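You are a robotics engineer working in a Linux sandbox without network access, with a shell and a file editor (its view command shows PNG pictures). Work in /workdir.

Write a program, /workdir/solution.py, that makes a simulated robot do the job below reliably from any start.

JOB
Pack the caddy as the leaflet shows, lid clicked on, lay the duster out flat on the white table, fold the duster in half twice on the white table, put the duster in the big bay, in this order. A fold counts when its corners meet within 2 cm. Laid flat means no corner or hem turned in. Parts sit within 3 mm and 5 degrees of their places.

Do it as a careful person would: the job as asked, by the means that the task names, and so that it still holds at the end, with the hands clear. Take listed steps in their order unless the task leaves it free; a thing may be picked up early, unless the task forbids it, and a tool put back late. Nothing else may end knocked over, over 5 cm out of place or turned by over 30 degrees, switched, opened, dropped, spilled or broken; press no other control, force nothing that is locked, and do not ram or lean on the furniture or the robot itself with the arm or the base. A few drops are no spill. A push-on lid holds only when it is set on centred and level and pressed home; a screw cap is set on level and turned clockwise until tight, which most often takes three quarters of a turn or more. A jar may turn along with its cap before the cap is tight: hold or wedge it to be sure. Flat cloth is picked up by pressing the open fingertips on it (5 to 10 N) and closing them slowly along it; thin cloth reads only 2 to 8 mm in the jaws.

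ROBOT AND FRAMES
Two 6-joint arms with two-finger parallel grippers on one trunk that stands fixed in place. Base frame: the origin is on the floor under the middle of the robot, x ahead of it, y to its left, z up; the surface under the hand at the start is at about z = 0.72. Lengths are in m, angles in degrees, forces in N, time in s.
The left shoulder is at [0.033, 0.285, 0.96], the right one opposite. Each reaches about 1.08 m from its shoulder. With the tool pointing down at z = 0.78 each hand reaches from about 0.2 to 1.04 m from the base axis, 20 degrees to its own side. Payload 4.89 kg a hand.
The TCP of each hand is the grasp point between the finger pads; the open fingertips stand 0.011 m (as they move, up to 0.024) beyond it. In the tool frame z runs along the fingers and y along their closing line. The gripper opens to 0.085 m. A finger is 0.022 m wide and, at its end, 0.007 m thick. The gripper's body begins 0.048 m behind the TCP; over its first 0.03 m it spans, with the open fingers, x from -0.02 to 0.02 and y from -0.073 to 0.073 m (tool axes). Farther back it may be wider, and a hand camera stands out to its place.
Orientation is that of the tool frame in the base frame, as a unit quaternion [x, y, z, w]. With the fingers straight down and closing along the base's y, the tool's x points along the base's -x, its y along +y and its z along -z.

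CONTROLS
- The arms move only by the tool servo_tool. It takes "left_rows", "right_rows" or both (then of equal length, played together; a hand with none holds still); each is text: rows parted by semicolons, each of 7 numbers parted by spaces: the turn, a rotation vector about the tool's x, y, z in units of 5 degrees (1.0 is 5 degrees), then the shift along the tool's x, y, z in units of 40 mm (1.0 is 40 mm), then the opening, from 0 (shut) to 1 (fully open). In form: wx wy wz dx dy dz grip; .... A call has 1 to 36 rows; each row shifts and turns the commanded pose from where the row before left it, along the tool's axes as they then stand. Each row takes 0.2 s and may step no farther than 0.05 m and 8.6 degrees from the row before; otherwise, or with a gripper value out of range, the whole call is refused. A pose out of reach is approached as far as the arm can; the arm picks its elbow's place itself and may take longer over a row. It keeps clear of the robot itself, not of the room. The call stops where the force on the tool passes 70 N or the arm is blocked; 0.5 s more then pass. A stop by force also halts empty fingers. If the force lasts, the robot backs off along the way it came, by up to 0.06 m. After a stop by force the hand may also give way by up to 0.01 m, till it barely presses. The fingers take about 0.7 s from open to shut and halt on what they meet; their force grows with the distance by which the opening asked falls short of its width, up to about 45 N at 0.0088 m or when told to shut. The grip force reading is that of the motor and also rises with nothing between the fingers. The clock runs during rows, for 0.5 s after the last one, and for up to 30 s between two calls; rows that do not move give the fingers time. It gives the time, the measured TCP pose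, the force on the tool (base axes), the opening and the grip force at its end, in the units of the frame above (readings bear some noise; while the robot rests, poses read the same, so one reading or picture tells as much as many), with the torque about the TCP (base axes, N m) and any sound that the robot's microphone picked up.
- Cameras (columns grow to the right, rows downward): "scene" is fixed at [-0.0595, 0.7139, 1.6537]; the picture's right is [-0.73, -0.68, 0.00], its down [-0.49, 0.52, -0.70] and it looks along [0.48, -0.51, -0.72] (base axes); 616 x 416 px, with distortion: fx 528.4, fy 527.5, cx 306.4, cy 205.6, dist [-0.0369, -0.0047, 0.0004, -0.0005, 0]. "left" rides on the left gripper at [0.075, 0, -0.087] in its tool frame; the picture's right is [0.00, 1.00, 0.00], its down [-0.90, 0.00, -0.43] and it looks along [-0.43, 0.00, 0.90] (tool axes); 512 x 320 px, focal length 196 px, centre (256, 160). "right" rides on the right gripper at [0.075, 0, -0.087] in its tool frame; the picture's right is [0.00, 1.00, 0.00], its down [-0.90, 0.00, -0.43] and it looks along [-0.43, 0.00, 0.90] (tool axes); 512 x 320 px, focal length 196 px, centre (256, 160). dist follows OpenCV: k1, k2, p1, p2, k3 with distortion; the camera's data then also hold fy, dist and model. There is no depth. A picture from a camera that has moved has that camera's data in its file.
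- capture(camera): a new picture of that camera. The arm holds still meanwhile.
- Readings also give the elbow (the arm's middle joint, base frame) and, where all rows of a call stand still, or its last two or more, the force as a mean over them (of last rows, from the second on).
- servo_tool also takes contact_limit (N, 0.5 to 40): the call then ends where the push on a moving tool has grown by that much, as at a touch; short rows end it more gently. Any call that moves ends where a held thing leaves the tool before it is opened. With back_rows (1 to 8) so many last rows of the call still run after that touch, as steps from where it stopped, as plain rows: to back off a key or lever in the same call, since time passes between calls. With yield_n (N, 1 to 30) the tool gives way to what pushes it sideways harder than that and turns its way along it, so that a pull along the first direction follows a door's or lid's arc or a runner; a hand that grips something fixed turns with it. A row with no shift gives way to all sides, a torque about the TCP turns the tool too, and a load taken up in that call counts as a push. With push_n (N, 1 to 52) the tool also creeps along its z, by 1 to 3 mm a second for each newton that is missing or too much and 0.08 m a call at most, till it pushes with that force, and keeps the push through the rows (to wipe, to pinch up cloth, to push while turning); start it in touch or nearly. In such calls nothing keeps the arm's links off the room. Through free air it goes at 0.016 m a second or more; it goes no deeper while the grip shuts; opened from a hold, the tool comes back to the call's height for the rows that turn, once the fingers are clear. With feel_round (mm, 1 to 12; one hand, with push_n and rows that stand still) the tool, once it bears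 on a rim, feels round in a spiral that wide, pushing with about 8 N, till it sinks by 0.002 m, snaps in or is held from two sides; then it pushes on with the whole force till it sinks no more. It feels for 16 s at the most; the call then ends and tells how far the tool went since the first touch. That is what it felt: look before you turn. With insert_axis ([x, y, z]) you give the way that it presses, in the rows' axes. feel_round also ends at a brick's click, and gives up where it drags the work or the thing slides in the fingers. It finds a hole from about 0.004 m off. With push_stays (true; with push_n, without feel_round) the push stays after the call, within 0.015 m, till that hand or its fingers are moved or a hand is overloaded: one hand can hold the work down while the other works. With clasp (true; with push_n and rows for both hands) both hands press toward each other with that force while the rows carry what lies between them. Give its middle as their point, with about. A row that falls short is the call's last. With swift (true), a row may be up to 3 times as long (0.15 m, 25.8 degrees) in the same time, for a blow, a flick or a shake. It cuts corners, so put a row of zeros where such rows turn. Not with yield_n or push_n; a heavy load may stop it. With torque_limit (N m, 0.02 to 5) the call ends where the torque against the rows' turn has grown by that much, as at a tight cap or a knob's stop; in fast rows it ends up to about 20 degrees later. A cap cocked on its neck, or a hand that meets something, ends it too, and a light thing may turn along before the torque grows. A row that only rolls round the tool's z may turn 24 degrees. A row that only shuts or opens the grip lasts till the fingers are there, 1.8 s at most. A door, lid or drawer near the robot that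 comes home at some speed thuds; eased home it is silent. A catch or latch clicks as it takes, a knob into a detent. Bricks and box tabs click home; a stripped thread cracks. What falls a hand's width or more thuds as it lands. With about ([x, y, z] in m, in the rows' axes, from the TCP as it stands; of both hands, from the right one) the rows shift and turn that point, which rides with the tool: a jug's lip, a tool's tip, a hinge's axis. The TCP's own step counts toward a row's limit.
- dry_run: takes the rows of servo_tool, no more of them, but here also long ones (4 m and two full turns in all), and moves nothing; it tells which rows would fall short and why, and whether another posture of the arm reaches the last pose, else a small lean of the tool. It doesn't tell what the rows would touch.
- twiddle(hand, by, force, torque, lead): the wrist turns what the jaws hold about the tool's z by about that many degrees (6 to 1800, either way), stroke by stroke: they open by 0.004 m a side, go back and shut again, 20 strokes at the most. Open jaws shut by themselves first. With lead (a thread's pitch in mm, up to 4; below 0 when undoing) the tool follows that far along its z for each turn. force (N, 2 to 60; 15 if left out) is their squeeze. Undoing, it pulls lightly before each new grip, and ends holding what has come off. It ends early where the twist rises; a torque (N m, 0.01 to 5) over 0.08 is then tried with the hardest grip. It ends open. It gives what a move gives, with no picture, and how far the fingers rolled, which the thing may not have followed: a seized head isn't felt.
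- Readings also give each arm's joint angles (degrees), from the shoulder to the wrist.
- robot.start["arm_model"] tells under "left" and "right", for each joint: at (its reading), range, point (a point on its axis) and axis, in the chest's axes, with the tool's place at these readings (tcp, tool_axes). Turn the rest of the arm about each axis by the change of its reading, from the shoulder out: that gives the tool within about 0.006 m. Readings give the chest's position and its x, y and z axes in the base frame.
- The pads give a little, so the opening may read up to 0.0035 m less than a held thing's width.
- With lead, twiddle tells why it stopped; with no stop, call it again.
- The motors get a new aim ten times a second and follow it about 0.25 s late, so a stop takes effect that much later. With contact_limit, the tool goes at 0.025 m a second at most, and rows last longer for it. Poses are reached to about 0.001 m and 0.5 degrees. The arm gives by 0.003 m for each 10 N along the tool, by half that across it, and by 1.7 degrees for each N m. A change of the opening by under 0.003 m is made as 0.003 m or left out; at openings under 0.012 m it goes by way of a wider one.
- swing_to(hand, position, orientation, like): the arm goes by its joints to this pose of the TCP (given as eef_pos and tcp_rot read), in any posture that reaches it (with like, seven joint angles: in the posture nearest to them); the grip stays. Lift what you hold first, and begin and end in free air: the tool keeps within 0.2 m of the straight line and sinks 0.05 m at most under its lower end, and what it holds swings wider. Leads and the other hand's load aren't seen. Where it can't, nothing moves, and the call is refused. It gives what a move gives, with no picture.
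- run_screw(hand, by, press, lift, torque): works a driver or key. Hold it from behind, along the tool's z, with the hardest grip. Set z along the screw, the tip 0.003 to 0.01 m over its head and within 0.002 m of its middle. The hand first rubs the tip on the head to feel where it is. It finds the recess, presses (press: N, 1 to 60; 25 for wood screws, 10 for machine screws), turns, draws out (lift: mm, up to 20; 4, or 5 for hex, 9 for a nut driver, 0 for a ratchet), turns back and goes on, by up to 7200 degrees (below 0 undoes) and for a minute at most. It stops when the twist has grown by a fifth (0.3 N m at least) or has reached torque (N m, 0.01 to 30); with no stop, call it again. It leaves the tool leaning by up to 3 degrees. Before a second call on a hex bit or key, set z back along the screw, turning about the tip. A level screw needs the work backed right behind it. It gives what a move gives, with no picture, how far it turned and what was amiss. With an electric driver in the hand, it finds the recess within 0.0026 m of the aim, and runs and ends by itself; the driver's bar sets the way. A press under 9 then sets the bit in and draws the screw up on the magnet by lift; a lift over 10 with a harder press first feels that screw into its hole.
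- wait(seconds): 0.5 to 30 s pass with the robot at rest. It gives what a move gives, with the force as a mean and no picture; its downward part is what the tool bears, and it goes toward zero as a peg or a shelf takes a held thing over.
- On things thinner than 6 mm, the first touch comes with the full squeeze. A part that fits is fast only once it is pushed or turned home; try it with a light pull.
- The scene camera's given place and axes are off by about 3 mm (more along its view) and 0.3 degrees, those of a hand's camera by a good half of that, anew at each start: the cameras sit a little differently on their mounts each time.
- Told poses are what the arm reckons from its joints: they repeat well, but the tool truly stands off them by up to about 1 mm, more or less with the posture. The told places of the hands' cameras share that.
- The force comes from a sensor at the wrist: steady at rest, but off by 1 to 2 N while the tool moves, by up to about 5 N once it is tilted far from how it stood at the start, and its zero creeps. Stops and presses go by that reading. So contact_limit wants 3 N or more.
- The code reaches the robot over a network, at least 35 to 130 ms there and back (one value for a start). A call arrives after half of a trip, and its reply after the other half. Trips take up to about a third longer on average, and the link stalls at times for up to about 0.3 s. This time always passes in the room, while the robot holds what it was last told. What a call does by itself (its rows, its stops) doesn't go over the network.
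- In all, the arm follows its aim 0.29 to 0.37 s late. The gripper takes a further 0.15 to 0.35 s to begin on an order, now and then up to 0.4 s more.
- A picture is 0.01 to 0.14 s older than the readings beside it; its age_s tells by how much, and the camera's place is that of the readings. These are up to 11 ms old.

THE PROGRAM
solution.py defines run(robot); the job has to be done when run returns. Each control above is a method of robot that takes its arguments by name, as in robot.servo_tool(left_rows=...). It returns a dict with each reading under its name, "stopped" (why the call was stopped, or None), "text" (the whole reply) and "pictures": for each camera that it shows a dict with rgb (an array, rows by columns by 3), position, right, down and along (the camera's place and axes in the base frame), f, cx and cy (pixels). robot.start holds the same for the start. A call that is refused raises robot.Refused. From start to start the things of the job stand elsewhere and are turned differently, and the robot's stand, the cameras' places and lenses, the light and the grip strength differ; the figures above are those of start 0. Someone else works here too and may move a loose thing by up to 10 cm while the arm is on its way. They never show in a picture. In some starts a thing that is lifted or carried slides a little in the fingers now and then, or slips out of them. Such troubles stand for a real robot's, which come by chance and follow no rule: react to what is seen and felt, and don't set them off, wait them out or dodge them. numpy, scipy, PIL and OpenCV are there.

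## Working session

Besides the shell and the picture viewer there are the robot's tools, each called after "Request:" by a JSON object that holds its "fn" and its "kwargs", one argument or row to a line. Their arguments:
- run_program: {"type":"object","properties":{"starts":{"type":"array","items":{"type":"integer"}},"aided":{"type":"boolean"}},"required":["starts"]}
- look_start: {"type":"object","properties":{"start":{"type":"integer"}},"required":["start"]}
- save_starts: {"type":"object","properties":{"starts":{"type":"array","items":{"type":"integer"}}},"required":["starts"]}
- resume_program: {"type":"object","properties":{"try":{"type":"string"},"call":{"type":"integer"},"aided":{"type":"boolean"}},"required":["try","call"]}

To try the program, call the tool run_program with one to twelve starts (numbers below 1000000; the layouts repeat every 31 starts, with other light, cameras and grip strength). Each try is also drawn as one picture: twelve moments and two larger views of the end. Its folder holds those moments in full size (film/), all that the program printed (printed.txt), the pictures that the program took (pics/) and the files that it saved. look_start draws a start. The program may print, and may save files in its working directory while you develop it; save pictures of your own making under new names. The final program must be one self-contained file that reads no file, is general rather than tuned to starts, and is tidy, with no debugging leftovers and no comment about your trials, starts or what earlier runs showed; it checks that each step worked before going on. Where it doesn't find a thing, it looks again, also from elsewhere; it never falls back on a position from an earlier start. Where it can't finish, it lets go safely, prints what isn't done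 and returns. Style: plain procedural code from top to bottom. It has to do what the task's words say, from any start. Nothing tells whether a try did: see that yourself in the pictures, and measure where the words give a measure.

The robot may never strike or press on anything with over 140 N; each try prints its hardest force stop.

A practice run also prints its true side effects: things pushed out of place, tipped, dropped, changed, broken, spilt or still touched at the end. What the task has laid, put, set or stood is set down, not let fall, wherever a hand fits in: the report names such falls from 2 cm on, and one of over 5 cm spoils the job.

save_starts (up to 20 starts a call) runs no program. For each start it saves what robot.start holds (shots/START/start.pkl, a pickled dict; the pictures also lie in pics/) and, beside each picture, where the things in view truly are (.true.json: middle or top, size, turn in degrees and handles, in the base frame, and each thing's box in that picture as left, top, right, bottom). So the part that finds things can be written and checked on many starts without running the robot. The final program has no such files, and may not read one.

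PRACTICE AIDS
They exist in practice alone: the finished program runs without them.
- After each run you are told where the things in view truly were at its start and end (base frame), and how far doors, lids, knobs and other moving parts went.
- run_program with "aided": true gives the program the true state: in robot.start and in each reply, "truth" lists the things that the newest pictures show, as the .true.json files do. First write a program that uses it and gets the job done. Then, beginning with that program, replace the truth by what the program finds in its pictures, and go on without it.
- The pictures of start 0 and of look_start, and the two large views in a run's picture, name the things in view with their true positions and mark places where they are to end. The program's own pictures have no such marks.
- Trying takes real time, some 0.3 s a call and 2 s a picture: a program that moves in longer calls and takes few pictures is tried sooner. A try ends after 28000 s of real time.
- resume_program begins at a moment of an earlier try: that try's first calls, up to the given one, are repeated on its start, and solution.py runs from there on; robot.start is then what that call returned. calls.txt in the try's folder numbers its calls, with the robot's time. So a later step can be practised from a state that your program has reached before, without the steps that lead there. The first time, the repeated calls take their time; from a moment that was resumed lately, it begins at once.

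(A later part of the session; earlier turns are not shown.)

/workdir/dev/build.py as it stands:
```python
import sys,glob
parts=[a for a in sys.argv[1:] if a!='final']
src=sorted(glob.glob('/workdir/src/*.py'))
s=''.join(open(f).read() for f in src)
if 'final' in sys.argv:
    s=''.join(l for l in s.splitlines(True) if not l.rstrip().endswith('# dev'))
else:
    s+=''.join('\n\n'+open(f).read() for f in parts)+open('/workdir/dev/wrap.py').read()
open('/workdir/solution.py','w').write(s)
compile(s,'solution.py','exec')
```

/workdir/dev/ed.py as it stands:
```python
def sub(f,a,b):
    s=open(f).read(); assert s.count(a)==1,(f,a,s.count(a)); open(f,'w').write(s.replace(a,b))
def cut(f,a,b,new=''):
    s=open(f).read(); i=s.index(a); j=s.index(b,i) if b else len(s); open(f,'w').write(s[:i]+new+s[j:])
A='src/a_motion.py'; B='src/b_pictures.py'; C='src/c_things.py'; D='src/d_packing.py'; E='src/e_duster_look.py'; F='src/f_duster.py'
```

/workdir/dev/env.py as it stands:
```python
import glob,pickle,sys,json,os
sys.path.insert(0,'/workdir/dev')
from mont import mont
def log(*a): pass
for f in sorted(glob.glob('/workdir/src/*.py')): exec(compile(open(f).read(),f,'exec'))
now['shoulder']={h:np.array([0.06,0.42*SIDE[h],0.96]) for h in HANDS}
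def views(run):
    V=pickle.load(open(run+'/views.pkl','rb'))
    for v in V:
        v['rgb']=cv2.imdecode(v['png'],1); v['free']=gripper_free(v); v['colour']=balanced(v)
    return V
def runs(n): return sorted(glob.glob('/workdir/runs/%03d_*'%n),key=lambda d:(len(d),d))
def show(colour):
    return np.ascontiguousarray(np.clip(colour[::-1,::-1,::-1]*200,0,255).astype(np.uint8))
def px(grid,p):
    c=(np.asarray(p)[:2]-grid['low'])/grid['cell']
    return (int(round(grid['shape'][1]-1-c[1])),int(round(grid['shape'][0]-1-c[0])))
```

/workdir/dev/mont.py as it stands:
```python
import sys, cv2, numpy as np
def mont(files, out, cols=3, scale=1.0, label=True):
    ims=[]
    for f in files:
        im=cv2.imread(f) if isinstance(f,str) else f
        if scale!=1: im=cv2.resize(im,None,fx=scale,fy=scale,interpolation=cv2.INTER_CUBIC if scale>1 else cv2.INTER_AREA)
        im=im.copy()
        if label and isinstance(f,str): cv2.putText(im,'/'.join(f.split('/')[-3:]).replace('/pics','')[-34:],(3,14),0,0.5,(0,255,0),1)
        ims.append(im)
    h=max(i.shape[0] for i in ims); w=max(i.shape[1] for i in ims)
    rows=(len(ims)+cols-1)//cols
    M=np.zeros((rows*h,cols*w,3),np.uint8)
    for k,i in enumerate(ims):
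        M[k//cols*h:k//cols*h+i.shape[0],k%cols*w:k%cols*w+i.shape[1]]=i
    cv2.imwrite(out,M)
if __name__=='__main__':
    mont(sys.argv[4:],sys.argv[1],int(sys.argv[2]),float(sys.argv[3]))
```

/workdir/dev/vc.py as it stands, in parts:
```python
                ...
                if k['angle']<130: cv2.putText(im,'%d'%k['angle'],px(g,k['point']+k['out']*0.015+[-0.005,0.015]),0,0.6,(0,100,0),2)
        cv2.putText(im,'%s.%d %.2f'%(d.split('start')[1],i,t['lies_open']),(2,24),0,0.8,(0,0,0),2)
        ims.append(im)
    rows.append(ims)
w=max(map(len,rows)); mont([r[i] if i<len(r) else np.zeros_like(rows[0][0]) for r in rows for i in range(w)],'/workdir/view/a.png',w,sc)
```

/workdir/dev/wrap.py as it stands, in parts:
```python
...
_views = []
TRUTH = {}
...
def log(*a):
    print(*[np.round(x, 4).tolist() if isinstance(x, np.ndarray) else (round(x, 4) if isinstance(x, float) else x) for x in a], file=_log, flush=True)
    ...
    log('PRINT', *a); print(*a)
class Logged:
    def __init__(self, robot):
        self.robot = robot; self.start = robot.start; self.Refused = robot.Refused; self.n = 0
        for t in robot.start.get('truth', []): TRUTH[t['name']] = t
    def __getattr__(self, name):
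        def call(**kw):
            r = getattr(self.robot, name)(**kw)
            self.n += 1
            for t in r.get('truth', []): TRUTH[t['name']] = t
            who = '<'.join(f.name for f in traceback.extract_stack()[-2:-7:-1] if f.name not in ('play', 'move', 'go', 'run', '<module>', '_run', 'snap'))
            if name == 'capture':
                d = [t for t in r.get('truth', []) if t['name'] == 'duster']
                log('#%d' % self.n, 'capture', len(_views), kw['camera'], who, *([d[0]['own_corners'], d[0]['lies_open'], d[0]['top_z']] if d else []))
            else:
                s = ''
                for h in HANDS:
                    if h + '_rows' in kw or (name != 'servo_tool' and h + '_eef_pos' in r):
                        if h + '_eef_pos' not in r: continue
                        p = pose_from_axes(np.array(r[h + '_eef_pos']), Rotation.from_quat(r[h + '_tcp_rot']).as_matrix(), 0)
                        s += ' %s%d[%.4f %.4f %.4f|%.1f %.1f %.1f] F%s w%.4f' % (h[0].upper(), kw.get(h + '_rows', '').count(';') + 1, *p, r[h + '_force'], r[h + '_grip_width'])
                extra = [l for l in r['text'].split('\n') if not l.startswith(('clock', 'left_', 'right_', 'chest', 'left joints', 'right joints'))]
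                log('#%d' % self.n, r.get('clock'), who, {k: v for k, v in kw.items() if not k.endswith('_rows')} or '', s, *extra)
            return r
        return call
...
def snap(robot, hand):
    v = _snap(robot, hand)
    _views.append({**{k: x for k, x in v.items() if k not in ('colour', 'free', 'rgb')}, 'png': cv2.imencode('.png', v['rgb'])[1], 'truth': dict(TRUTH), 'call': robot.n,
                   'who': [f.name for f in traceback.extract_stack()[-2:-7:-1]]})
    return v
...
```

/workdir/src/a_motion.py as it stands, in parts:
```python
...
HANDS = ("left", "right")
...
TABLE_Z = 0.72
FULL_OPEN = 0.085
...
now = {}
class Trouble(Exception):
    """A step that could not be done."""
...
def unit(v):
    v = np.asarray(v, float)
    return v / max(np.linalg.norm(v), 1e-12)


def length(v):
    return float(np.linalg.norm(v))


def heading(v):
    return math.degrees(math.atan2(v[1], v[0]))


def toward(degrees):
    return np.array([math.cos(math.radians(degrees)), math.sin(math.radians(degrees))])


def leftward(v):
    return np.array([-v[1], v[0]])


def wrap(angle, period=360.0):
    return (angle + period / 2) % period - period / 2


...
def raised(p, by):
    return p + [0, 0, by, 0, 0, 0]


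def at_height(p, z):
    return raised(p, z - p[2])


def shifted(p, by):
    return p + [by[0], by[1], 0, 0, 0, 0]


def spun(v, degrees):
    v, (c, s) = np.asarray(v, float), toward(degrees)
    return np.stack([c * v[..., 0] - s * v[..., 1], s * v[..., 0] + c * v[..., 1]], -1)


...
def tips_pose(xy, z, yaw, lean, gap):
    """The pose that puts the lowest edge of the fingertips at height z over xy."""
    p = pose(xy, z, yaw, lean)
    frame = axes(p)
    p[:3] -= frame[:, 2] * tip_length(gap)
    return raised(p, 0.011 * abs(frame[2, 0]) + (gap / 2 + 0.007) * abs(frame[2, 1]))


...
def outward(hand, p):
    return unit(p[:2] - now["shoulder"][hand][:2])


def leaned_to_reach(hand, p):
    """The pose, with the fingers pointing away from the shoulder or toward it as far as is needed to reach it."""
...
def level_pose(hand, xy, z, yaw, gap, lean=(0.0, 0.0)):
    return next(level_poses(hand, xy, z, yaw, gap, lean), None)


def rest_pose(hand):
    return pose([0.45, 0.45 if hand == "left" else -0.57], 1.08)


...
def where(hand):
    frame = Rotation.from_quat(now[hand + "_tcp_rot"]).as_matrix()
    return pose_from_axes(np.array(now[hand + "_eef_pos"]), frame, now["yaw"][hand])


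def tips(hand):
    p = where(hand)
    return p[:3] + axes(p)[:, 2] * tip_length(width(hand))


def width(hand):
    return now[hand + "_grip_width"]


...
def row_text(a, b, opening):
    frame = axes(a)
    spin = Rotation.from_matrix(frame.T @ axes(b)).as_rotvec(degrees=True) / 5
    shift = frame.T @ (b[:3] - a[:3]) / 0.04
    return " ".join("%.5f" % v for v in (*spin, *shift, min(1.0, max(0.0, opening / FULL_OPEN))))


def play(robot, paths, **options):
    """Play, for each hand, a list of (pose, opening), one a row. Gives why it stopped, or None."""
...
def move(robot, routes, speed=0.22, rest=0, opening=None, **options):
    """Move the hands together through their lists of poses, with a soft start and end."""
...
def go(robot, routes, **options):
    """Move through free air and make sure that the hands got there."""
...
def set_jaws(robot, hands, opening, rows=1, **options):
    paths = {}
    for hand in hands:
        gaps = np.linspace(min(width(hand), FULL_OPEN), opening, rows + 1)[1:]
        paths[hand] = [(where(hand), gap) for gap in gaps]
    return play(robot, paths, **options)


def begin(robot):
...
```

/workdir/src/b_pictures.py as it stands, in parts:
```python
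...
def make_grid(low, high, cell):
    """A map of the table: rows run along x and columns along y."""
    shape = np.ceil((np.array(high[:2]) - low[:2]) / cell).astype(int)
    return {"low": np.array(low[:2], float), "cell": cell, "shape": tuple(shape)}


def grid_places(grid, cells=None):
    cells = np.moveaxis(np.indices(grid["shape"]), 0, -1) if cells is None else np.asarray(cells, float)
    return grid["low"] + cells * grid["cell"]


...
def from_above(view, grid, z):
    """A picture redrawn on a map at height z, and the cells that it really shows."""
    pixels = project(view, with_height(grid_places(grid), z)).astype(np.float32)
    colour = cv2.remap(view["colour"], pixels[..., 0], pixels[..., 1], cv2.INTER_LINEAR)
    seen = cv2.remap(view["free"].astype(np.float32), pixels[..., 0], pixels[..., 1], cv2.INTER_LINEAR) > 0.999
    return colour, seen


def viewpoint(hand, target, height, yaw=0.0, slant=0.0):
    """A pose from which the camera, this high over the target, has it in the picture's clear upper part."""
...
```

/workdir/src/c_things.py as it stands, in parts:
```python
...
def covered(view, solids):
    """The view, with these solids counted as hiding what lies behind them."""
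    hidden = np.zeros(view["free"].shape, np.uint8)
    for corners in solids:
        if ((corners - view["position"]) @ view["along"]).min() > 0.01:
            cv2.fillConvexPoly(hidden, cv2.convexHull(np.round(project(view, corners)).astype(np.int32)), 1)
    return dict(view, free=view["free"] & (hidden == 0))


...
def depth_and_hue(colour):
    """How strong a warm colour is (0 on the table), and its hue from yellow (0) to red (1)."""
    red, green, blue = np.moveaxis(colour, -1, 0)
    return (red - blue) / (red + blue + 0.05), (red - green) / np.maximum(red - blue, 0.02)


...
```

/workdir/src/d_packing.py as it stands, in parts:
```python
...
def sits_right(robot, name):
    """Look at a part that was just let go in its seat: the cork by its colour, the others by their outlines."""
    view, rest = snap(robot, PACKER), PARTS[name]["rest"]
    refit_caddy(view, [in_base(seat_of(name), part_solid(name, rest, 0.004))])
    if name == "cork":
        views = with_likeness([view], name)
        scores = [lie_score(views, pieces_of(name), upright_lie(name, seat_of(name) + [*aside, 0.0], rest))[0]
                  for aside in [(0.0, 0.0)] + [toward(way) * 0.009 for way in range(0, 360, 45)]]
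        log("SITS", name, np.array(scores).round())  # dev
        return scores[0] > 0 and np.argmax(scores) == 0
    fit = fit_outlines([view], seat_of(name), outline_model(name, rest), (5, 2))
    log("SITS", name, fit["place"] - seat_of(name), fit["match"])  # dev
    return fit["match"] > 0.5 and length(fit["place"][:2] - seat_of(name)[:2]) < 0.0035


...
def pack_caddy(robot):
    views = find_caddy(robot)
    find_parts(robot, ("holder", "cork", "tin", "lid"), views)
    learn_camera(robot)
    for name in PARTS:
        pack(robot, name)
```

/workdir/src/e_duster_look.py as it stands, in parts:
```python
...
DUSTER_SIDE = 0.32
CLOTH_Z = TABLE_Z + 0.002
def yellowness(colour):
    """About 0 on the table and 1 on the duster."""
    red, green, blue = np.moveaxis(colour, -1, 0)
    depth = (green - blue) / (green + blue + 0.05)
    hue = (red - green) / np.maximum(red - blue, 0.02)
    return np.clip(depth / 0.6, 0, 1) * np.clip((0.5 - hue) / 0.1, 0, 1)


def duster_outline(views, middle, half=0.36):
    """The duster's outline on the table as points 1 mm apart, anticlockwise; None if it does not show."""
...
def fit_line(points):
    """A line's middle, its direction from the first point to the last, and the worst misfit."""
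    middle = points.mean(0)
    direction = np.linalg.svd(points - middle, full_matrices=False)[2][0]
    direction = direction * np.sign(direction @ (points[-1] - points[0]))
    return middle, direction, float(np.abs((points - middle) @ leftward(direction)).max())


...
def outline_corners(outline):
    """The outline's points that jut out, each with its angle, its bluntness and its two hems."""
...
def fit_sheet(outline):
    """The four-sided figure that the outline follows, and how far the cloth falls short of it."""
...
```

Request:
{"fn": "run_program", "kwargs": {
  "starts": [2],
  "aided": true
}}

```text
start 2: the program ran to its end; ended at 8 s after 62 calls; force stops 0; side effects: none; picture: runs/015_start2/film.png
truly, at the start (base frame, m): little wax tin middle [0.422, 0.07, 0.736], turned -107.0 degrees; cork block middle [0.63, 0.014, 0.735], turned -127.0 degrees; dark filler stick middle [0.692, 0.105, 0.755], turned -95.0 degrees; wax brush middle [0.642, 0.109, 0.767], turned -95.0 degrees; red wax lid middle [0.546, 0.09, 0.725], turned -95.0 degrees; duster middle [0.549, -0.238, 0.745], its own corners [[0.614, -0.241, 0.722], [0.565, -0.352, 0.721], [0.602, -0.243, 0.773], [0.505, -0.115, 0.721]], 21% lying open; white table top [0.667, -0.01, 0.72], turned -90.0 degrees; big bay top [0.594, 0.26, 0.725], turned -90.0 degrees; polishing caddy middle [0.558, 0.26, 0.734], turned -90.0 degrees; caddy leaflet middle [0.868, 0.345, 0.853], turned -87.0 degrees; brush holder middle [0.667, 0.107, 0.73], turned -95.0 degrees
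truly, at the end (base frame, m): little wax tin middle [0.422, 0.07, 0.736], turned -107.0 degrees; cork block middle [0.63, 0.014, 0.735], turned -127.0 degrees; dark filler stick middle [0.692, 0.105, 0.755], turned -95.0 degrees; wax brush middle [0.642, 0.109, 0.767], turned -95.0 degrees; red wax lid middle [0.546, 0.09, 0.725], turned -95.0 degrees; duster middle [0.549, -0.238, 0.745], its own corners [[0.614, -0.241, 0.722], [0.565, -0.352, 0.721], [0.602, -0.243, 0.773], [0.505, -0.115, 0.721]], 21% lying open; white table top [0.667, -0.01, 0.72], turned -90.0 degrees; big bay top [0.594, 0.26, 0.725], turned -90.0 degrees; polishing caddy middle [0.558, 0.26, 0.734], turned -90.0 degrees; caddy leaflet middle [0.868, 0.345, 0.853], turned -87.0 degrees; brush holder middle [0.667, 0.107, 0.73], turned -95.0 degrees
```

```bash
cd /workdir; head -c 2500 runs/015_start2/log.txt; echo; echo ----; tail -n +3 runs/015_start2/log.txt | grep -v -i 'all .* rows\|within reach' | cut -c1-220 | head -50
```

```text
a (0.6, -0.2) 90 0.3 0 0 0 {'stopped': None, 'text': 'every row is in reach', 'every row is in reach': '', 'truth': [{'name': 'little wax tin', 'centre': [0.422, 0.07, 0.736], 'size': [0.052, 0.052, 0.033], 'yaw': -107.0, 'tilt': 0, 'foot_top_z': [0.72, 0.753]}, {'name': 'cork block', 'centre': [0.63, 0.014, 0.735], 'size': [0.035, 0.05, 0.03], 'yaw': -127.0, 'tilt': 0, 'foot_top_z': [0.72, 0.75]}, {'name': 'dark filler stick', 'centre': [0.692, 0.105, 0.755], 'size': [0.014, 0.014, 0.06], 'yaw': -95.0, 'tilt': 0, 'foot_top_z': [0.725, 0.785]}, {'name': 'wax brush', 'centre': [0.642, 0.109, 0.767], 'size': [0.019, 0.019, 0.084], 'yaw': -95.0, 'tilt': 0, 'foot_top_z': [0.725, 0.809]}, {'name': 'red wax lid', 'centre': [0.546, 0.09, 0.725], 'size': [0.054, 0.053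, 0.011], 'yaw': -95.0, 'tilt': 0, 'foot_top_z': [0.72, 0.731]}, {'name': 'duster', 'centre': [0.549, -0.238, 0.745], 'corners': [[0.565, -0.352, 0.721], [0.616, -0.239, 0.726], [0.505, -0.115, 0.721], [0.432, -0.204, 0.732]], 'top_z': 0.783, 'own_corners': [[0.614, -0.241, 0.722], [0.565, -0.352, 0.721], [0.602, -0.243, 0.773], [0.505, -0.115, 0.721]], 'lies_open': 0.21}, {'name': 'white table', 'top': [0.667, -0.01, 0.72], 'size': [1.19, 0.608], 'yaw': -90.0}, {'name': 'big bay', 'top': [0.594, 0.26, 0.725], 'size': [0.198, 0.216], 'yaw': -90.0}, {'name': 'polishing caddy', 'centre': [0.558, 0.26, 0.734], 'size': [0.212, 0.302, 0.028], 'yaw': -90.0, 'tilt': 0, 'foot_top_z': [0.72, 0.748]}, {'name': 'caddy leaflet', 'centre': [0.868, 0.345, 0.853], 'size': [0.42, 0.193, 0.265], 'yaw': -87.0, 'tilt': 0, 'foot_top_z': [0.72, 0.985]}, {'name': 'brush holder', 'centre': [0.667, 0.107, 0.73], 'size': [0.044, 0.09, 0.02], 'yaw': -95.0, 'tilt': 0, 'foot_top_z': [0.72, 0.74]}], 'pictures': {}}
b (0.6, -0.2) 90 0.1 0 0 0 {'stopped': None, 'text': 'every row is in reach', 'every row is in reach': '', 'truth': [{'name': 'little wax tin', 'centre': [0.422, 0.07, 0.736], 'size': [0.052, 0.052, 0.033], 'yaw': -107.0, 'tilt': 0, 'foot_top_z': [0.72, 0.753]}, {'name': 'cork block', 'centre': [0.63, 0.014, 0.735], 'size': [0.035, 0.05, 0.03], 'yaw': -127.0, 'tilt': 0, 'foot_top_z': [0.72, 0.75]}, {'name': 'dark filler stick', 'centre': [0.692, 0.105, 0.755], 'size': [0.014, 0.014, 0.06], 'yaw': -95.0, 'tilt': 0, 'foot_top_z': [0.725, 0.785]}, {'name': 'wax brush', 'centre': [0.642, 0.109, 0.767], 'size': [0.019, 0.019, 0.084], 'yaw': -95.0, 'tilt': 0, 'foot_top_z': [0.725, 0.809]}, {'name': 'red wax lid', 'centre': [
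----
c (0.45, -0.2) 0 0.14 0 0 0 every row is in reach
c (0.45, -0.2) 0 0.2 0 0 0 every row is in reach
c (0.45, -0.2) 0 0.28 0 0 0 every row is in reach
c (0.45, -0.2) 30 0.14 0 0 0 every row is in reach
c (0.45, -0.2) 30 0.2 0 0 0 every row is in reach
c (0.45, -0.2) 30 0.28 0 0 0 every row is in reach
c (0.45, -0.2) 60 0.14 0 0 0 every row is in reach
c (0.45, -0.2) 60 0.2 0 0 0 every row is in reach
c (0.45, -0.2) 60 0.28 0 0 0 every row is in reach
c (0.45, -0.2) 90 0.14 0 0 0 every row is in reach
c (0.45, -0.2) 90 0.2 0 0 0 every row is in reach
c (0.45, -0.2) 90 0.28 0 0 0 every row is in reach
c (0.45, -0.2) 120 0.14 0 0 0 every row is in reach
c (0.45, -0.2) 120 0.2 0 0 0 every row is in reach
c (0.45, -0.2) 120 0.28 0 0 0 every row is in reach
c (0.45, -0.2) 150 0.14 0 0 0 every row is in reach
c (0.45, -0.2) 150 0.2 0 0 0 every row is in reach
c (0.45, -0.2) 150 0.28 0 0 0 every row is in reach
c (0.45, -0.2) 180 0.14 0 0 0 left hand would fall short: row 1, 2 (row 1: the arm would meet the other arm; short by 0.069 m and 0.0 degrees; another posture of the arm reaches the last pose)
right hand would fall short: row 2 (row 2: the arm would meet the other arm; short by 0.093 m and 0.0 degrees; another posture of the arm reaches the last pose)
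c (0.45, -0.2) 180 0.2 0 0 0 left hand would fall short: row 1, 2 (row 1: the arm would meet the other arm; short by 0.048 m and 0.0 degrees; another posture of the arm reaches the last pose)
right hand would fall short: row 1, 2 (row 1: the arm would meet the other arm; short by 0.004 m and 0.0 degrees; another posture of the arm reaches the last pose)
c (0.45, -0.2) 180 0.28 0 0 0 every row is in reach
c (0.72, -0.2) 0 0.14 0 0 0 left hand would fall short: row 1 (row 1: joint 3 at its end (1 is at the shoulder); short by 0.012 m and 0.0 degrees; another posture of the arm reaches the last pose)
c (0.72, -0.2) 0 0.2 0 0 0 every row is in reach
c (0.72, -0.2) 0 0.28 0 0 0 every row is in reach
c (0.72, -0.2) 30 0.14 0 0 0 left hand would fall short: row 1 (row 1: joint 3 at its end (1 is at the shoulder); short by 0.008 m and 0.0 degrees; another posture of the arm reaches the last pose)
c (0.72, -0.2) 30 0.2 0 0 0 left hand would fall short: row 1 (row 1: joint 3 at its end (1 is at the shoulder); short by 0.005 m and 0.0 degrees; another posture of the arm reaches the last pose)
c (0.72, -0.2) 30 0.28 0 0 0 left hand would fall short: row 1 (row 1: joint 3 at its end (1 is at the shoulder); short by 0.008 m and 0.0 degrees; another posture of the arm reaches the last pose)
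c (0.72, -0.2) 60 0.14 0 0 0 every row is in reach
c (0.72, -0.2) 60 0.2 0 0 0 every row is in reach
c (0.72, -0.2) 60 0.28 0 0 0 every row is in reach
c (0.72, -0.2) 90 0.14 0 0 0 every row is in reach
c (0.72, -0.2) 90 0.2 0 0 0 every row is in reach
c (0.72, -0.2) 90 0.28 0 0 0 every row is in reach
c (0.72, -0.2) 120 0.14 0 0 0 every row is in reach
c (0.72, -0.2) 120 0.2 0 0 0 every row is in reach
c (0.72, -0.2) 120 0.28 0 0 0 every row is in reach
c (0.72, -0.2) 150 0.14 0 0 0 left hand would fall short: row 2 (row 2: the arm would meet the other arm; short by 0.196 m and 0.0 degrees; no clear posture reaches the last pose from here; it does with the tool turned b
right hand would fall short: row 2 (row 2: the arm would meet the other arm; short by 0.071 m and 0.0 degrees; another posture of the arm reaches the last pose)
c (0.72, -0.2) 150 0.2 0 0 0 every row is in reach
c (0.72, -0.2) 150 0.28 0 0 0 every row is in reach
c (0.72, -0.2) 180 0.14 0 0 0 left hand would fall short: row 1, 2 (row 1: the arm would meet the other arm; short by 0.067 m and 0.0 degrees; no clear posture reaches the last pose from here; it does with the tool turne
right hand would fall short: row 2 (row 2: the arm would meet the other arm; short by 0.149 m and 0.0 degrees; another posture of the arm reaches the last pose)
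c (0.72, -0.2) 180 0.2 0 0 0 left hand would fall short: row 1 (row 1: the arm would meet the other arm; short by 0.052 m and 0.0 degrees; no clear posture reaches the last pose from here; it does with the tool turned by
c (0.72, -0.2) 180 0.28 0 0 0 every row is in reach
d (0.6, -0.2) 90 0.09 0 0 0 every row is in reach
d (0.6, -0.2) 90 0.09 90 -90 0 every row is in reach
d (0.6, -0.2) 90 0.11 0 0 0 every row is in reach
d (0.6, -0.2) 90 0.11 90 -90 0 every row is in reach
```

```bash
cd /workdir
cp src/f_duster.py dev/old_f.txt
cat > src/f_duster.py <<'E'


# ---------------------------------------------------------------- handling cloth
# A grip is where to pinch: {"at": the middle of the jaws, "out": the way they close, "gap": their opening}.
# A lay takes one grip a hand, lifts the cloth till it hangs and draws it down onto the table again.

def lay_poses(lay, middle, z, share=1.0, spread=1.0, placing=False):
    """The hands' poses with the held cloth about `middle`, turned by a share of the lay's spin."""
    poses = {}
    for hand, offset in lay["offsets"].items():
        offset = spun(offset, lay["spin"] * share)
        lean = -unit(offset) * lay["apart"] - lay["way"] * lay["tip"] * placing
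        spot = (middle + offset * spread, z, lay["poses"][hand][3] + lay["spin"] * share)
        poses[hand] = level_pose(hand, *spot, 0.0, lean) if placing else leaned_to_reach(hand, tips_pose(*spot, lean, 0.0))
    return poses


def lay_stations(lay, spread=1.0):
    """The stations of a lay: up and over to where the cloth hangs, then down to the goal."""
    goal = lay["goal"] - [0.0, max(0.0, lay["span"] * spread - 0.29) / 2]
    top, start = lay["floor"] + lay["hang"] + 0.025, goal - lay["way"] * lay["run"]
    up = [lay_poses(lay, lay["middle"], top - 0.2 * lay["hang"], 0.0)]
    up += [lay_poses(lay, lay["middle"] + (start - lay["middle"]) * share, top, share, spread) for share in (0.34, 0.67, 1.0)]
    down = [lay_poses(lay, (start + goal) / 2, (top + lay["floor"] + 0.02) / 2, 1.0, spread)]
    down += [lay_poses(lay, goal + lay["way"] * ahead, lay["floor"] + z, 1.0, spread, True) for ahead, z in lay["landing"]]
    return up, down


def plan_lay(grips, lead, way, goal, hang, **details):
    """Plan a lay after which the cloth's direction `lead` points along `way`. Gives None where the arms cannot do it."""
    middle = np.mean([grip["at"] for grip in grips.values()], axis=0)
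    offsets = {hand: grip["at"] - middle for hand, grip in grips.items()}
    lay = {"grips": grips, "middle": middle, "offsets": offsets, "span": 2 * length(offsets["right"]), "way": way, "goal": goal,
           "spin": wrap(heading(way) - heading(lead)), "hang": hang, "run": hang + 0.06, "floor": TABLE_Z, "apart": 0.0, "tip": 0.0,
           "landing": ((0.0, 0.02), (-0.012, 0.004), (0.0, 0.004)), "poses": {}, "cost": 0.0, **details}
    if len(grips) == 2:
        line = wrap(heading(offsets["left"]) - 90)
        if abs(line) > 110 or abs(line + lay["spin"]) > 80:
            return None
        lay["apart"], lay["cost"] = float(np.clip((0.22 - lay["span"]) * 150, 0, 15)), abs(line) / 90
    for hand, grip in grips.items():
        options = []
        for yaw in wrap(heading(grip["out"]) - 90, 180) + np.array([-180, 0, 180]):
            start = level_pose(hand, grip["at"], TABLE_Z + 0.007, yaw, grip["gap"], -unit(offsets[hand]) * lay["apart"])
            end = None if start is None else lay_poses(dict(lay, poses={hand: start}, offsets={hand: offsets[hand]}), goal, lay["floor"], placing=True)[hand]
            if end is not None and toward(yaw) @ offsets[hand] <= max(0.0, lay["span"] - 0.2):
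                options.append((max(abs(yaw), abs(end[3])) / 180 + (length(start[4:]) + length(end[4:])) / 40, start))
        if not options:
            return None
        cost, lay["poses"][hand] = min(options, key=lambda option: option[0])
        lay["cost"] += cost
    return lay


def routes_of(stations):
    return {hand: [station[hand] for station in stations] for hand in stations[0]}


def approach(lay):
    """The stations that bring the hands over their grips; an idle hand goes to rest."""
    stations = [{}, {}]
    for hand in HANDS:
        p = lay["poses"].get(hand)
        stations[0][hand] = at_height(where(hand), max(1.0, where(hand)[2])) if p is None else leaned_to_reach(hand, at_height(p, 0.92))
        stations[1][hand] = rest_pose(hand) if p is None else raised(p, 0.05)
    return stations


def arms_can(robot, lay):
    """Ask the robot whether its arms get through all the stations of a lay."""
    up, down = lay_stations(lay)
    if any(p is None for station in down for p in station.values()):
        return False
    rows = {}
    for hand in HANDS:
        route = [where(hand)] + [station.get(hand, rest_pose(hand)) for station in approach(lay) + [lay["poses"]] + up + down]
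        route = [p for a, b in zip(route, route[1:]) for p in (a, (a + b) / 2)] + route[-1:]
        rows[hand + "_rows"] = ";".join(row_text(a, b, 0.04) for a, b in zip(route, route[1:]))
    try:
        return "fall short" not in robot.dry_run(**rows)["text"]
    except robot.Refused:
        return False


def first_possible(robot, lays):
    lays = sorted((lay for lay in lays if lay), key=lambda lay: lay["cost"])
    return next((lay for lay in lays[:14] if arms_can(robot, lay)), None)


def pinch(robot, hand, p, gap):
    """Press the open fingertips on the cloth and close them slowly. Tells whether cloth is between them."""
    go(robot, {hand: p}, opening=gap, speed=0.15)
    closing = [(p, gap * (1 - k / PINCH_ROWS)) for k in range(1, PINCH_ROWS + 1)]
    play(robot, {hand: [(p, gap)] * 4 + closing}, push_n=PINCH_PUSH)
    move(robot, {hand: raised(where(hand), 0.006)}, rest=1)
    log("PINCH", hand, gap, PINCH_ROWS, PINCH_PUSH, width(hand))  # dev
    return width(hand) > 0.001


def take_grips(robot, lay):
    now["opening"].update({hand: grip["gap"] for hand, grip in lay["grips"].items()})
    go(robot, routes_of(approach(lay)))
    for hand, grip in lay["grips"].items():
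        p = lay["poses"][hand]
        for more in (0.0, 0.008, 0.016):
            wider = shifted(p, -grip["out"] * more / 2 * grip.get("at edge", False))
            if more:
                go(robot, {hand: raised(wider, 0.012)}, opening=grip["gap"] + more, rest=2)
            if pinch(robot, hand, wider, grip["gap"] + more):
                break
        else:
            raise Trouble("the pinch caught nothing")


def carry_out(robot, lay, stretch=False):
    """Do a lay up to where the cloth lies on the table, still held."""
    take_grips(robot, lay)
    up, down = lay_stations(lay)
    go(robot, routes_of(up), speed=0.18)
    now["duster"] = lay["goal"] - lay["way"] * lay["hang"] / 2
    if stretch:
        middle = (tips("left") + tips("right")) / 2
        move(robot, lay_poses(lay, middle[:2], middle[2], 1.0, 0.43 / lay["span"]), contact_limit=3)
        taut = length((tips("left") - tips("right"))[:2]) - SLACK
        log("SPAN", lay["span"], taut + SLACK)  # dev
        up, down = lay_stations(lay, taut / lay["span"])
        if any(p is None for station in down for p in station.values()):
            down = lay_stations(lay)[1]
        go(robot, up[-1], rest=3)
    if min(width(hand) for hand in lay["grips"]) < 0.0005:
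        raise Trouble("the duster slipped")
    go(robot, routes_of(down[:2]), speed=0.14)
    go(robot, routes_of(down[2:]), speed=0.03, rest=1)


def smooth_out(robot, lay):
    """Undo the pinches: press the fingertips down and open them, the outer one smoothing the cloth outward."""
    for hand, grip in lay["grips"].items():
        p, out, gap = where(hand), spun(grip["out"], lay["spin"]), grip["gap"] + SPREAD_MORE
        opening = [(shifted(p, out * gap / 2 * k / 5), gap * k / 5) for k in range(1, 6)]
        play(robot, {hand: [(p, 0.0)] * 3 + opening + opening[-1:]}, push_n=SPREAD_PUSH)
    move(robot, {hand: raised(where(hand), 0.04) for hand in lay["grips"]})


def slip_off(robot, lay):
    """Open the jaws a little and draw them off a fold, forward and up."""
    set_jaws(robot, lay["grips"], 0.02)
    move(robot, {hand: [raised(shifted(where(hand), lay["way"] * ahead), up) for ahead, up in ((0.016, 0.012), (0.025, 0.07))]
                 for hand in lay["grips"]}, speed=0.08)


def drop_everything(robot):
    """Put down whatever cloth is held, where it hangs, and lift the hands."""
    holding = [hand for hand in HANDS if 0.0005 < width(hand) and now["opening"][hand] < 0.001]
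    if holding:
        middle = np.mean([tips(hand)[:2] for hand in holding], axis=0)
        over = {hand: leaned_to_reach(hand, shifted(where(hand), now["spot"] - middle)) for hand in holding}
        move(robot, {hand: [p, raised(p, min(0.0, TABLE_Z + 0.03 - tips(hand)[2]))] for hand, p in over.items()}, speed=0.15)
    set_jaws(robot, HANDS, 0.05, 2)
    move(robot, {hand: at_height(where(hand), max(0.86, where(hand)[2])) for hand in HANDS})


# ---------------------------------------------------------------- laying the duster out

def overhead(robot, spot, height=0.46):
    routes = {"left": rest_pose("left"), "right": viewpoint("right", spot, height)}
    go(robot, {hand: [leaned_to_reach(hand, at_height(where(hand), max(where(hand)[2], 0.92))), p] for hand, p in routes.items()},
       opening=FULL_OPEN, rest=1)
    return snap(robot, "right")


def find_work_spot(robot):
    """Note the middle of a clear stretch of the white table, as near to both arms as can be."""
    caddy = now["places"]["caddy"][:2]
    grid = make_grid(caddy + [-0.45, -1.0], caddy + [0.55, -0.13], 0.005)
    clear = np.zeros(grid["shape"], bool)
    for ahead in (-0.08, 0.16):
        colour, seen = from_above(overhead(robot, caddy + [ahead, -0.46]), grid, TABLE_Z)
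        white = (np.abs(depth_and_hue(colour)[0]) < 0.13) & (colour.mean(-1) > 0.45)
        clear |= seen & (white | ndimage.binary_dilation(yellowness(colour) > 0.5, iterations=3))
    clear = ndimage.binary_fill_holes(clear) & ~ndimage.binary_opening(~clear, iterations=2)
    for room in ((88, 78), (80, 72), (68, 66)):
        spots = grid_places(grid)[ndimage.minimum_filter(clear, room, mode="constant")]
        if len(spots):
            now["spot"] = now["duster"] = spots[np.argmin(np.linalg.norm(spots - [0.47, 0.1], axis=1))]
            log("SPOT", now["spot"], now["spot"] - TRUTH.get("white table", {"top": [0, 0]})["top"][:2], room)  # dev
            return
    raise Trouble("there is no room on the table for the duster")


def look_at_duster(robot):
    middle = now["duster"]
    for height in (0.46, 0.46, 0.58):
        outline = duster_outline([overhead(robot, middle, height)], middle, 0.4)
        if outline is not None:
            found = (outline.min(0) + outline.max(0)) / 2
            now["duster"] = found
            if abs(found[0] - middle[0]) + np.ptp(outline[:, 0]) / 2 < 0.5 * height:
                return outline
            middle = found
    if outline is None:
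        raise Trouble("the duster is not to be seen")
    return outline


def corner_doubt(corner):
    """Near 0 for a clean corner of the duster; larger where it looks more like the end of a fold."""
    return abs(corner["angle"] - 90) / 20 + corner["blunt"] / 0.004 + corner["crooked"] / 0.002


def edge_grip(outline, near, out, gap):
    """A grip with its outer finger just on the cloth, where a line through `near` along `out` leaves it."""
    band = outline[(np.abs((outline - near) @ leftward(out)) < 0.0015) & (np.abs((outline - near) @ out) < 0.07)]
    edge = near if len(band) == 0 else near + out * ((band - near) @ out).max()
    return {"at": edge - out * (CORNER_INSET + gap / 2), "out": out, "gap": gap, "at edge": True}


def hem_ends(outline, corner, way):
    """From a corner, the point of the outline that is farthest along one of its hems, and how good a line the two make."""
    walk = outline[(corner["index"] + way * np.arange(min(480, len(outline) * 2 // 3))) % len(outline)]
    along = fit_line(walk[4:max(60, int(1000 * corner["hems"][way < 0]))])[1]
    forward, inward = (walk - corner["point"]) @ along, (walk - corner["point"]) @ leftward(along) * way
    worth = np.where(np.hypot(forward, inward) < DUSTER_SIDE + 0.012, forward - np.abs(inward), -1.0)
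    worth += 0.5 * np.minimum.accumulate(np.minimum(0.0, inward + 0.01 + 0.08 * forward))
    best = int(np.argmax(worth))
    return walk[best], float(worth[best])


def opening_lays(outline):
    """Two-handed lays by a corner and a point as far as can be along one of its hems."""
    lays = []
    for corner in outline_corners(outline):
        for side in (1, -1):
            end, worth = hem_ends(outline, corner, side)
            along = unit(end - corner["point"])
            lead = -side * leftward(along)
            cost = corner_doubt(corner) + (DUSTER_SIDE - worth) / 0.05
            if length(end - corner["point"]) < 0.18 or cost > 7:
                continue
            for skew in (SKEW, 45 - SKEW):
                outs = [spun(lead, -side * skew), spun(lead, side * skew * (worth > 0.27))]
                ends = [point + (inward * 0.018 if out @ lead > 0.9 else 0.0) for point, inward, out in zip((corner["point"], end), (along, -along), outs)]
                grips = [edge_grip(outline, point, out, PINCH_GAP) for point, out in zip(ends, outs)]
                for left, right in (grips, grips[::-1]):
                    ahead = -leftward(unit(left["at"] - right["at"]))
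                    way = np.array([math.copysign(1.0, ahead @ lead), 0.0])
                    lay = plan_lay({"left": left, "right": right}, ahead * way[0], way, now["spot"] + way * 0.11, 0.32)
                    if lay:
                        lays.append(dict(lay, cost=lay["cost"] / 2 + cost + 2 * (skew != SKEW), note=(corner_doubt(corner), worth, skew)))
    return lays


def dragging_lays(outline):
    """One-handed lays that draw the duster out by a corner, so that the corner opposite trails free."""
    lays, way = [], np.array([0.0, -1.0])
    for corner in outline_corners(outline):
        grip = edge_grip(outline, corner["point"], corner["out"], PINCH_GAP)
        for twist in (0, 60, -60, 120, -120):
            lay = plan_lay({"right": grip}, spun(corner["out"], twist), way, now["spot"] + way * 0.24, 0.42, run=0.45)
            if lay:
                jutting = length(corner["point"] - outline.mean(0))
                lays.append(dict(lay, cost=lay["cost"] / 2 + corner_doubt(corner) - jutting / 0.05 + abs(twist) / 60, note=(corner_doubt(corner), twist)))
    return lays


def is_flat(sheet):
    return (np.abs(sheet["sides"] - DUSTER_SIDE).max() < 0.015 and sheet["corner gaps"].max() < 0.014
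            and sheet["hem gaps"].max() < 0.01)


def lay_out_flat(robot):
    for _ in range(ROUNDS):
        outline = look_at_duster(robot)
        sheet = fit_sheet(outline)
        log("SHEET", sheet["area"], sheet["sides"], sheet["corner gaps"], sheet["hem gaps"])  # dev
        if is_flat(sheet):
            return sheet
        try:
            lay = first_possible(robot, opening_lays(outline)) or first_possible(robot, dragging_lays(outline))
            if lay is None:
                raise Trouble("the duster is out of reach")
            log_lay(lay)  # dev
            carry_out(robot, lay, stretch=len(lay["grips"]) == 2)
            smooth_out(robot, lay)
        except Trouble as trouble:
            log("TROUBLE", trouble)  # dev
            drop_everything(robot)
    raise Trouble("the duster would not lie flat")


# ---------------------------------------------------------------- folding

def folding_lays(sheet, ways, gap, hands):
    """Lays that take the middle line across the sheet's length, so that its two halves hang together."""
    middles = (sheet["corners"] + np.roll(sheet["corners"], -1, axis=0)) / 2
    lays = []
    for i in np.flatnonzero(sheet["sides"] > sheet["sides"].max() - 0.05):
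        line = unit(middles[i] - middles[i - 2])
        ends = {"left": middles[i] - line * 0.016, "right": middles[i - 2] + line * 0.016}
        if len(hands) == 1:
            ends = {"right": sheet["middle"]}
        grips = {hand: {"at": at, "out": leftward(line), "gap": gap} for hand, at in ends.items()}
        for preference, way in enumerate(ways):
            for lead in (leftward(line), -leftward(line)):
                lay = plan_lay(grips, lead, toward(way), now["spot"] + toward(way) * 0.06, DUSTER_SIDE / 2 - gap / 2 + 0.01,
                               tip=FOLD_TIP, landing=((-0.012, 0.016), (0.0, 0.008)))
                if lay:
                    lays.append(dict(lay, cost=lay["cost"] + preference / 2, note=(way,)))
    return lays


def fold_in_half(robot, sheet, ways, gap, hands):
    lay = first_possible(robot, folding_lays(sheet, ways, gap, hands))
    if lay is None:
        raise Trouble("the duster's middle line is out of reach")
    log_lay(lay)  # dev
    carry_out(robot, lay)
    slip_off(robot, lay)
    sheet = fit_sheet(look_at_duster(robot))
    log("SHEET", sheet["area"], sheet["sides"], sheet["corner gaps"], sheet["hem gaps"])  # dev
    return sheet
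E
python3 - <<'E'
exec(open('dev/ed.py').read())
sub('dev/wrap.py',"            if name == 'capture':","            if name == 'dry_run':\n                log('#%d' % self.n, 'dry', r['text'].replace('\\n', ' | ')[:260])\n            elif name == 'capture':")
sub('dev/wrap.py',"class Logged:","""def log_lay(lay):
    _views[-1]['lay'] = lay
    log('LAY', len(_views) - 1, np.array(lay['note'], float), 'cost', lay['cost'], 'way', lay['way'], 'spin', lay['spin'], *lay['poses'].values())
class Logged:""")
E
cat > dev/x4.py <<'E'
def meet(tag):
    K = np.array(TRUTH['duster']['own_corners'])
    log('MEET', tag, sorted(round(length(K[i] - K[j]) * 1000) for i in range(4) for j in range(i)), TRUTH['duster']['lies_open'], TRUTH['duster']['top_z'])
def run(robot):
    global PINCH_ROWS, PINCH_PUSH, PINCH_GAP, SPREAD_PUSH, SPREAD_MORE, CORNER_INSET, SKEW, SLACK, ROUNDS, FOLD_TIP
    begin(robot)
    seed = int(robot.start['pictures']['scene']['rgb'].astype(int).sum()); rng = np.random.default_rng(seed)
    PINCH_ROWS = 6; PINCH_PUSH = 8; PINCH_GAP = 0.044; SPREAD_PUSH = 4; SPREAD_MORE = 0.014; CORNER_INSET = 0.008; SLACK = 0.008; ROUNDS = 7; FOLD_TIP = 25.0
    SKEW = int(rng.choice([0, 45])); hands = [HANDS, ('right',)][int(rng.integers(2))]
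    log('PARAMS', SKEW, hands)
    pack_caddy(robot)
    find_work_spot(robot)
    sheet = lay_out_flat(robot); meet('flat')
    sheet = fold_in_half(robot, sheet, (225, 45, 240, 60, 180, 0), 0.05, HANDS); meet('fold1')
    sheet = fold_in_half(robot, sheet, (180, 150, 210, 0), 0.06, hands); meet('fold2')
E
cat > dev/t.py <<'E'
from env import *
import time
PINCH_GAP=0.044; CORNER_INSET=0.008; SKEW=0; FOLD_TIP=25.
rows=[]
for d in runs(10):
    ims=[]
    for i,v in enumerate(views(d)):
        if 'duster' not in v['truth'] or v['position'][2]<1.0: continue
        t=v['truth']['duster']; c=np.array(t['centre'][:2]); g=make_grid(c-[0.2,0.25],c+[0.2,0.25],0.001)
        T=np.array(v['truth']['white table']['top'][:2]); now['spot']=T+[-0.085,-0.22]
        im=show(from_above(v,g,CLOTH_Z)[0]); o=duster_outline([v],c)
        t0=time.time(); L=sorted(opening_lays(o),key=lambda l:l['cost']) or sorted(dragging_lays(o),key=lambda l:l['cost']); t0=time.time()-t0
        for k in t['own_corners']: cv2.circle(im,px(g,k),6,(0,0,255),2)
        if L:
            for h,gr in L[0]['grips'].items(): cv2.line(im,px(g,gr['at']-gr['out']*gr['gap']/2),px(g,gr['at']+gr['out']*gr['gap']/2),(255,0,0) if h=='left' else (0,120,0),4)
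            cv2.putText(im,' '.join('%.2f'%x for x in L[0]['note'])+' t%.1f'%t0,(2,390),0,0.8,(0,0,0),2)
        cv2.putText(im,'%s.%d %.2f'%(d.split('start')[1],i,t['lies_open']),(2,24),0,0.8,(0,0,0),2)
        ims.append(im)
    rows.append(ims)
w=max(map(len,rows)); mont([r[i] if i<len(r) else np.zeros_like(rows[0][0]) for r in rows for i in range(w)],'/workdir/view/a.png',w,0.4)
E
python3 dev/t.py
```

```text
Traceback (most recent call last):
  File "/workdir/dev/t.py", line 12, in <module>
    t0=time.time(); L=sorted(opening_lays(o),key=lambda l:l['cost']) or sorted(dragging_lays(o),key=lambda l:l['cost']); t0=time.time()-t0
                             ~~~~~~~~~~~~^^^
  File "/workdir/src/f_duster.py", line 240, in opening_lays
    for skew in (SKEW, 45 - SKEW):
                 ^^^^
NameError: name 'SKEW' is not defined
```

View /workdir/view/a.png

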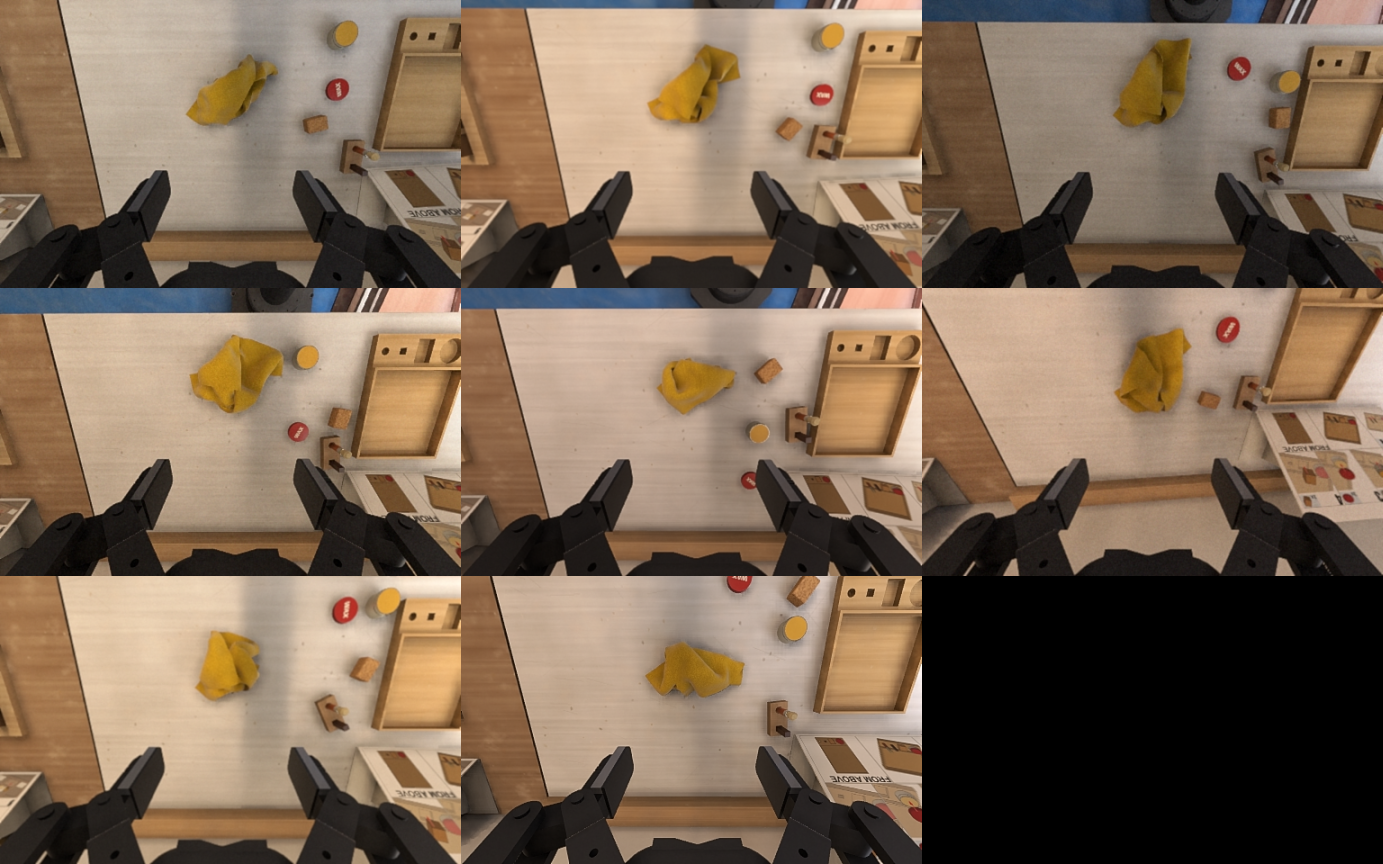

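```bash
cd /workdir; cat >> dev/env.py <<'E'
PINCH_GAP=0.044; CORNER_INSET=0.008; SKEW=0; FOLD_TIP=25.
E
python3 dev/t.py && echo ok
```

```text
ok
```

View /workdir/view/a.png

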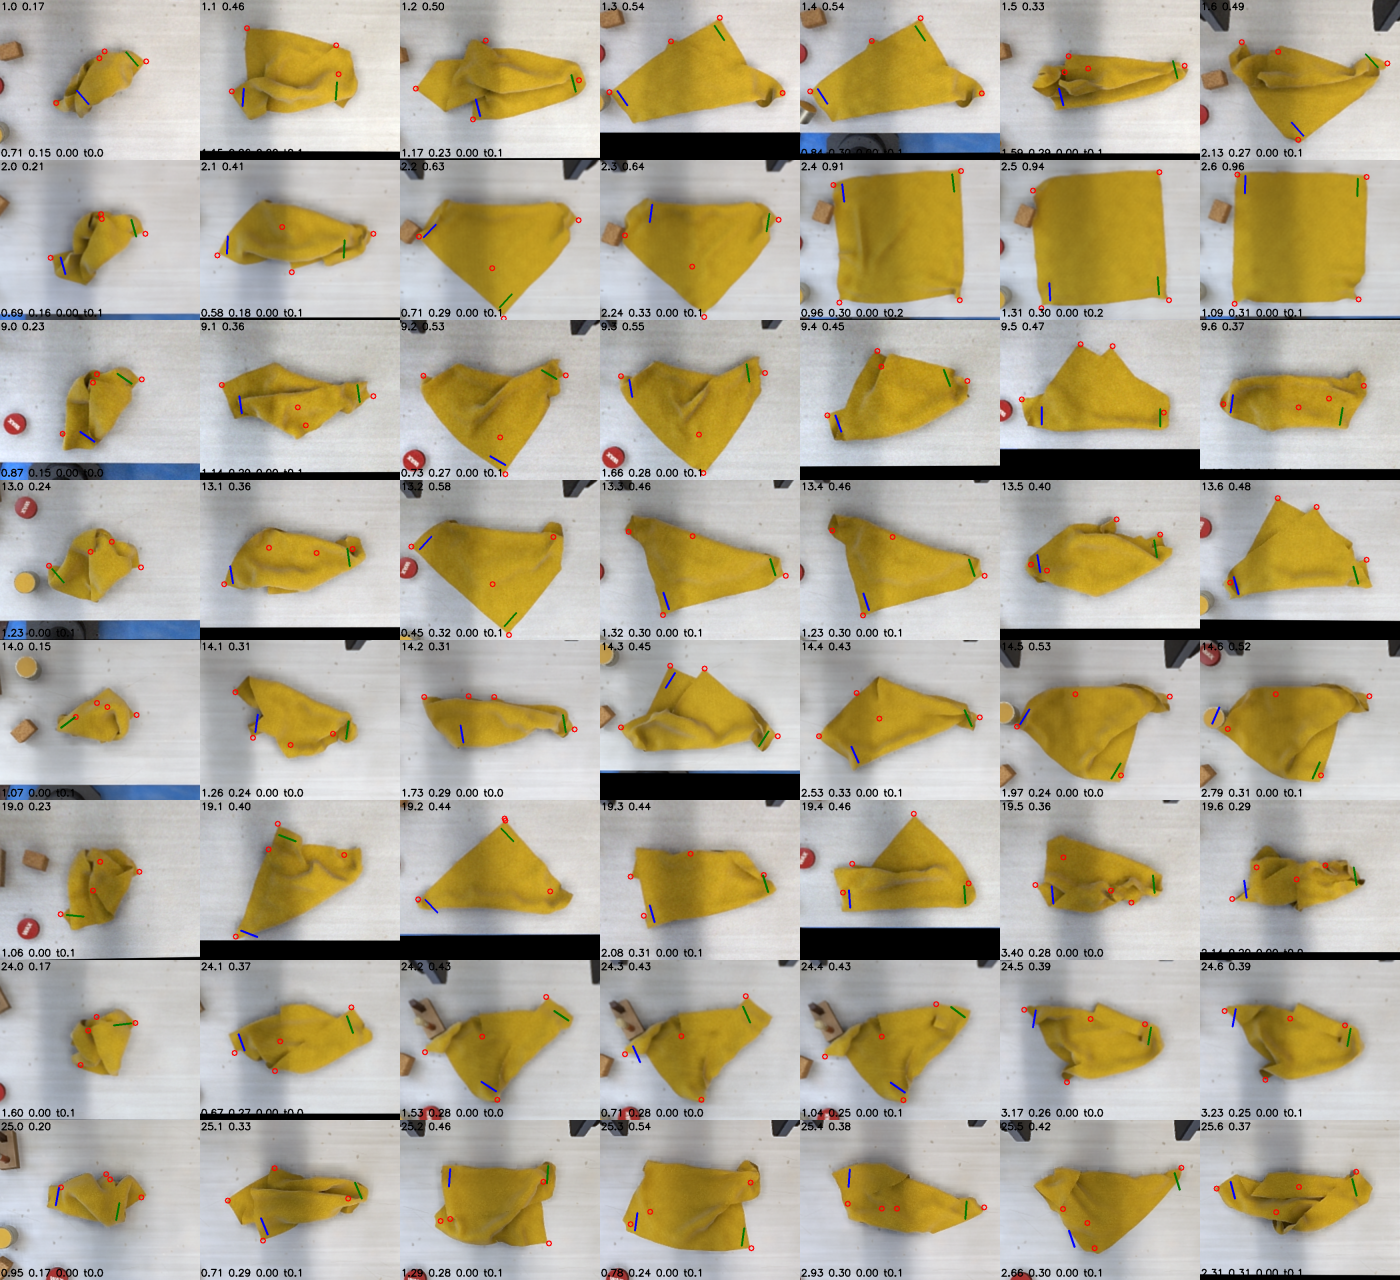

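```bash
cd /workdir; sed -i 's/return fit\["match"\] > 0.5 and length/return fit["match"] > 0.4 and length/' src/d_packing.py; python3 dev/build.py dev/x4.py
```

```text
(no output)
```

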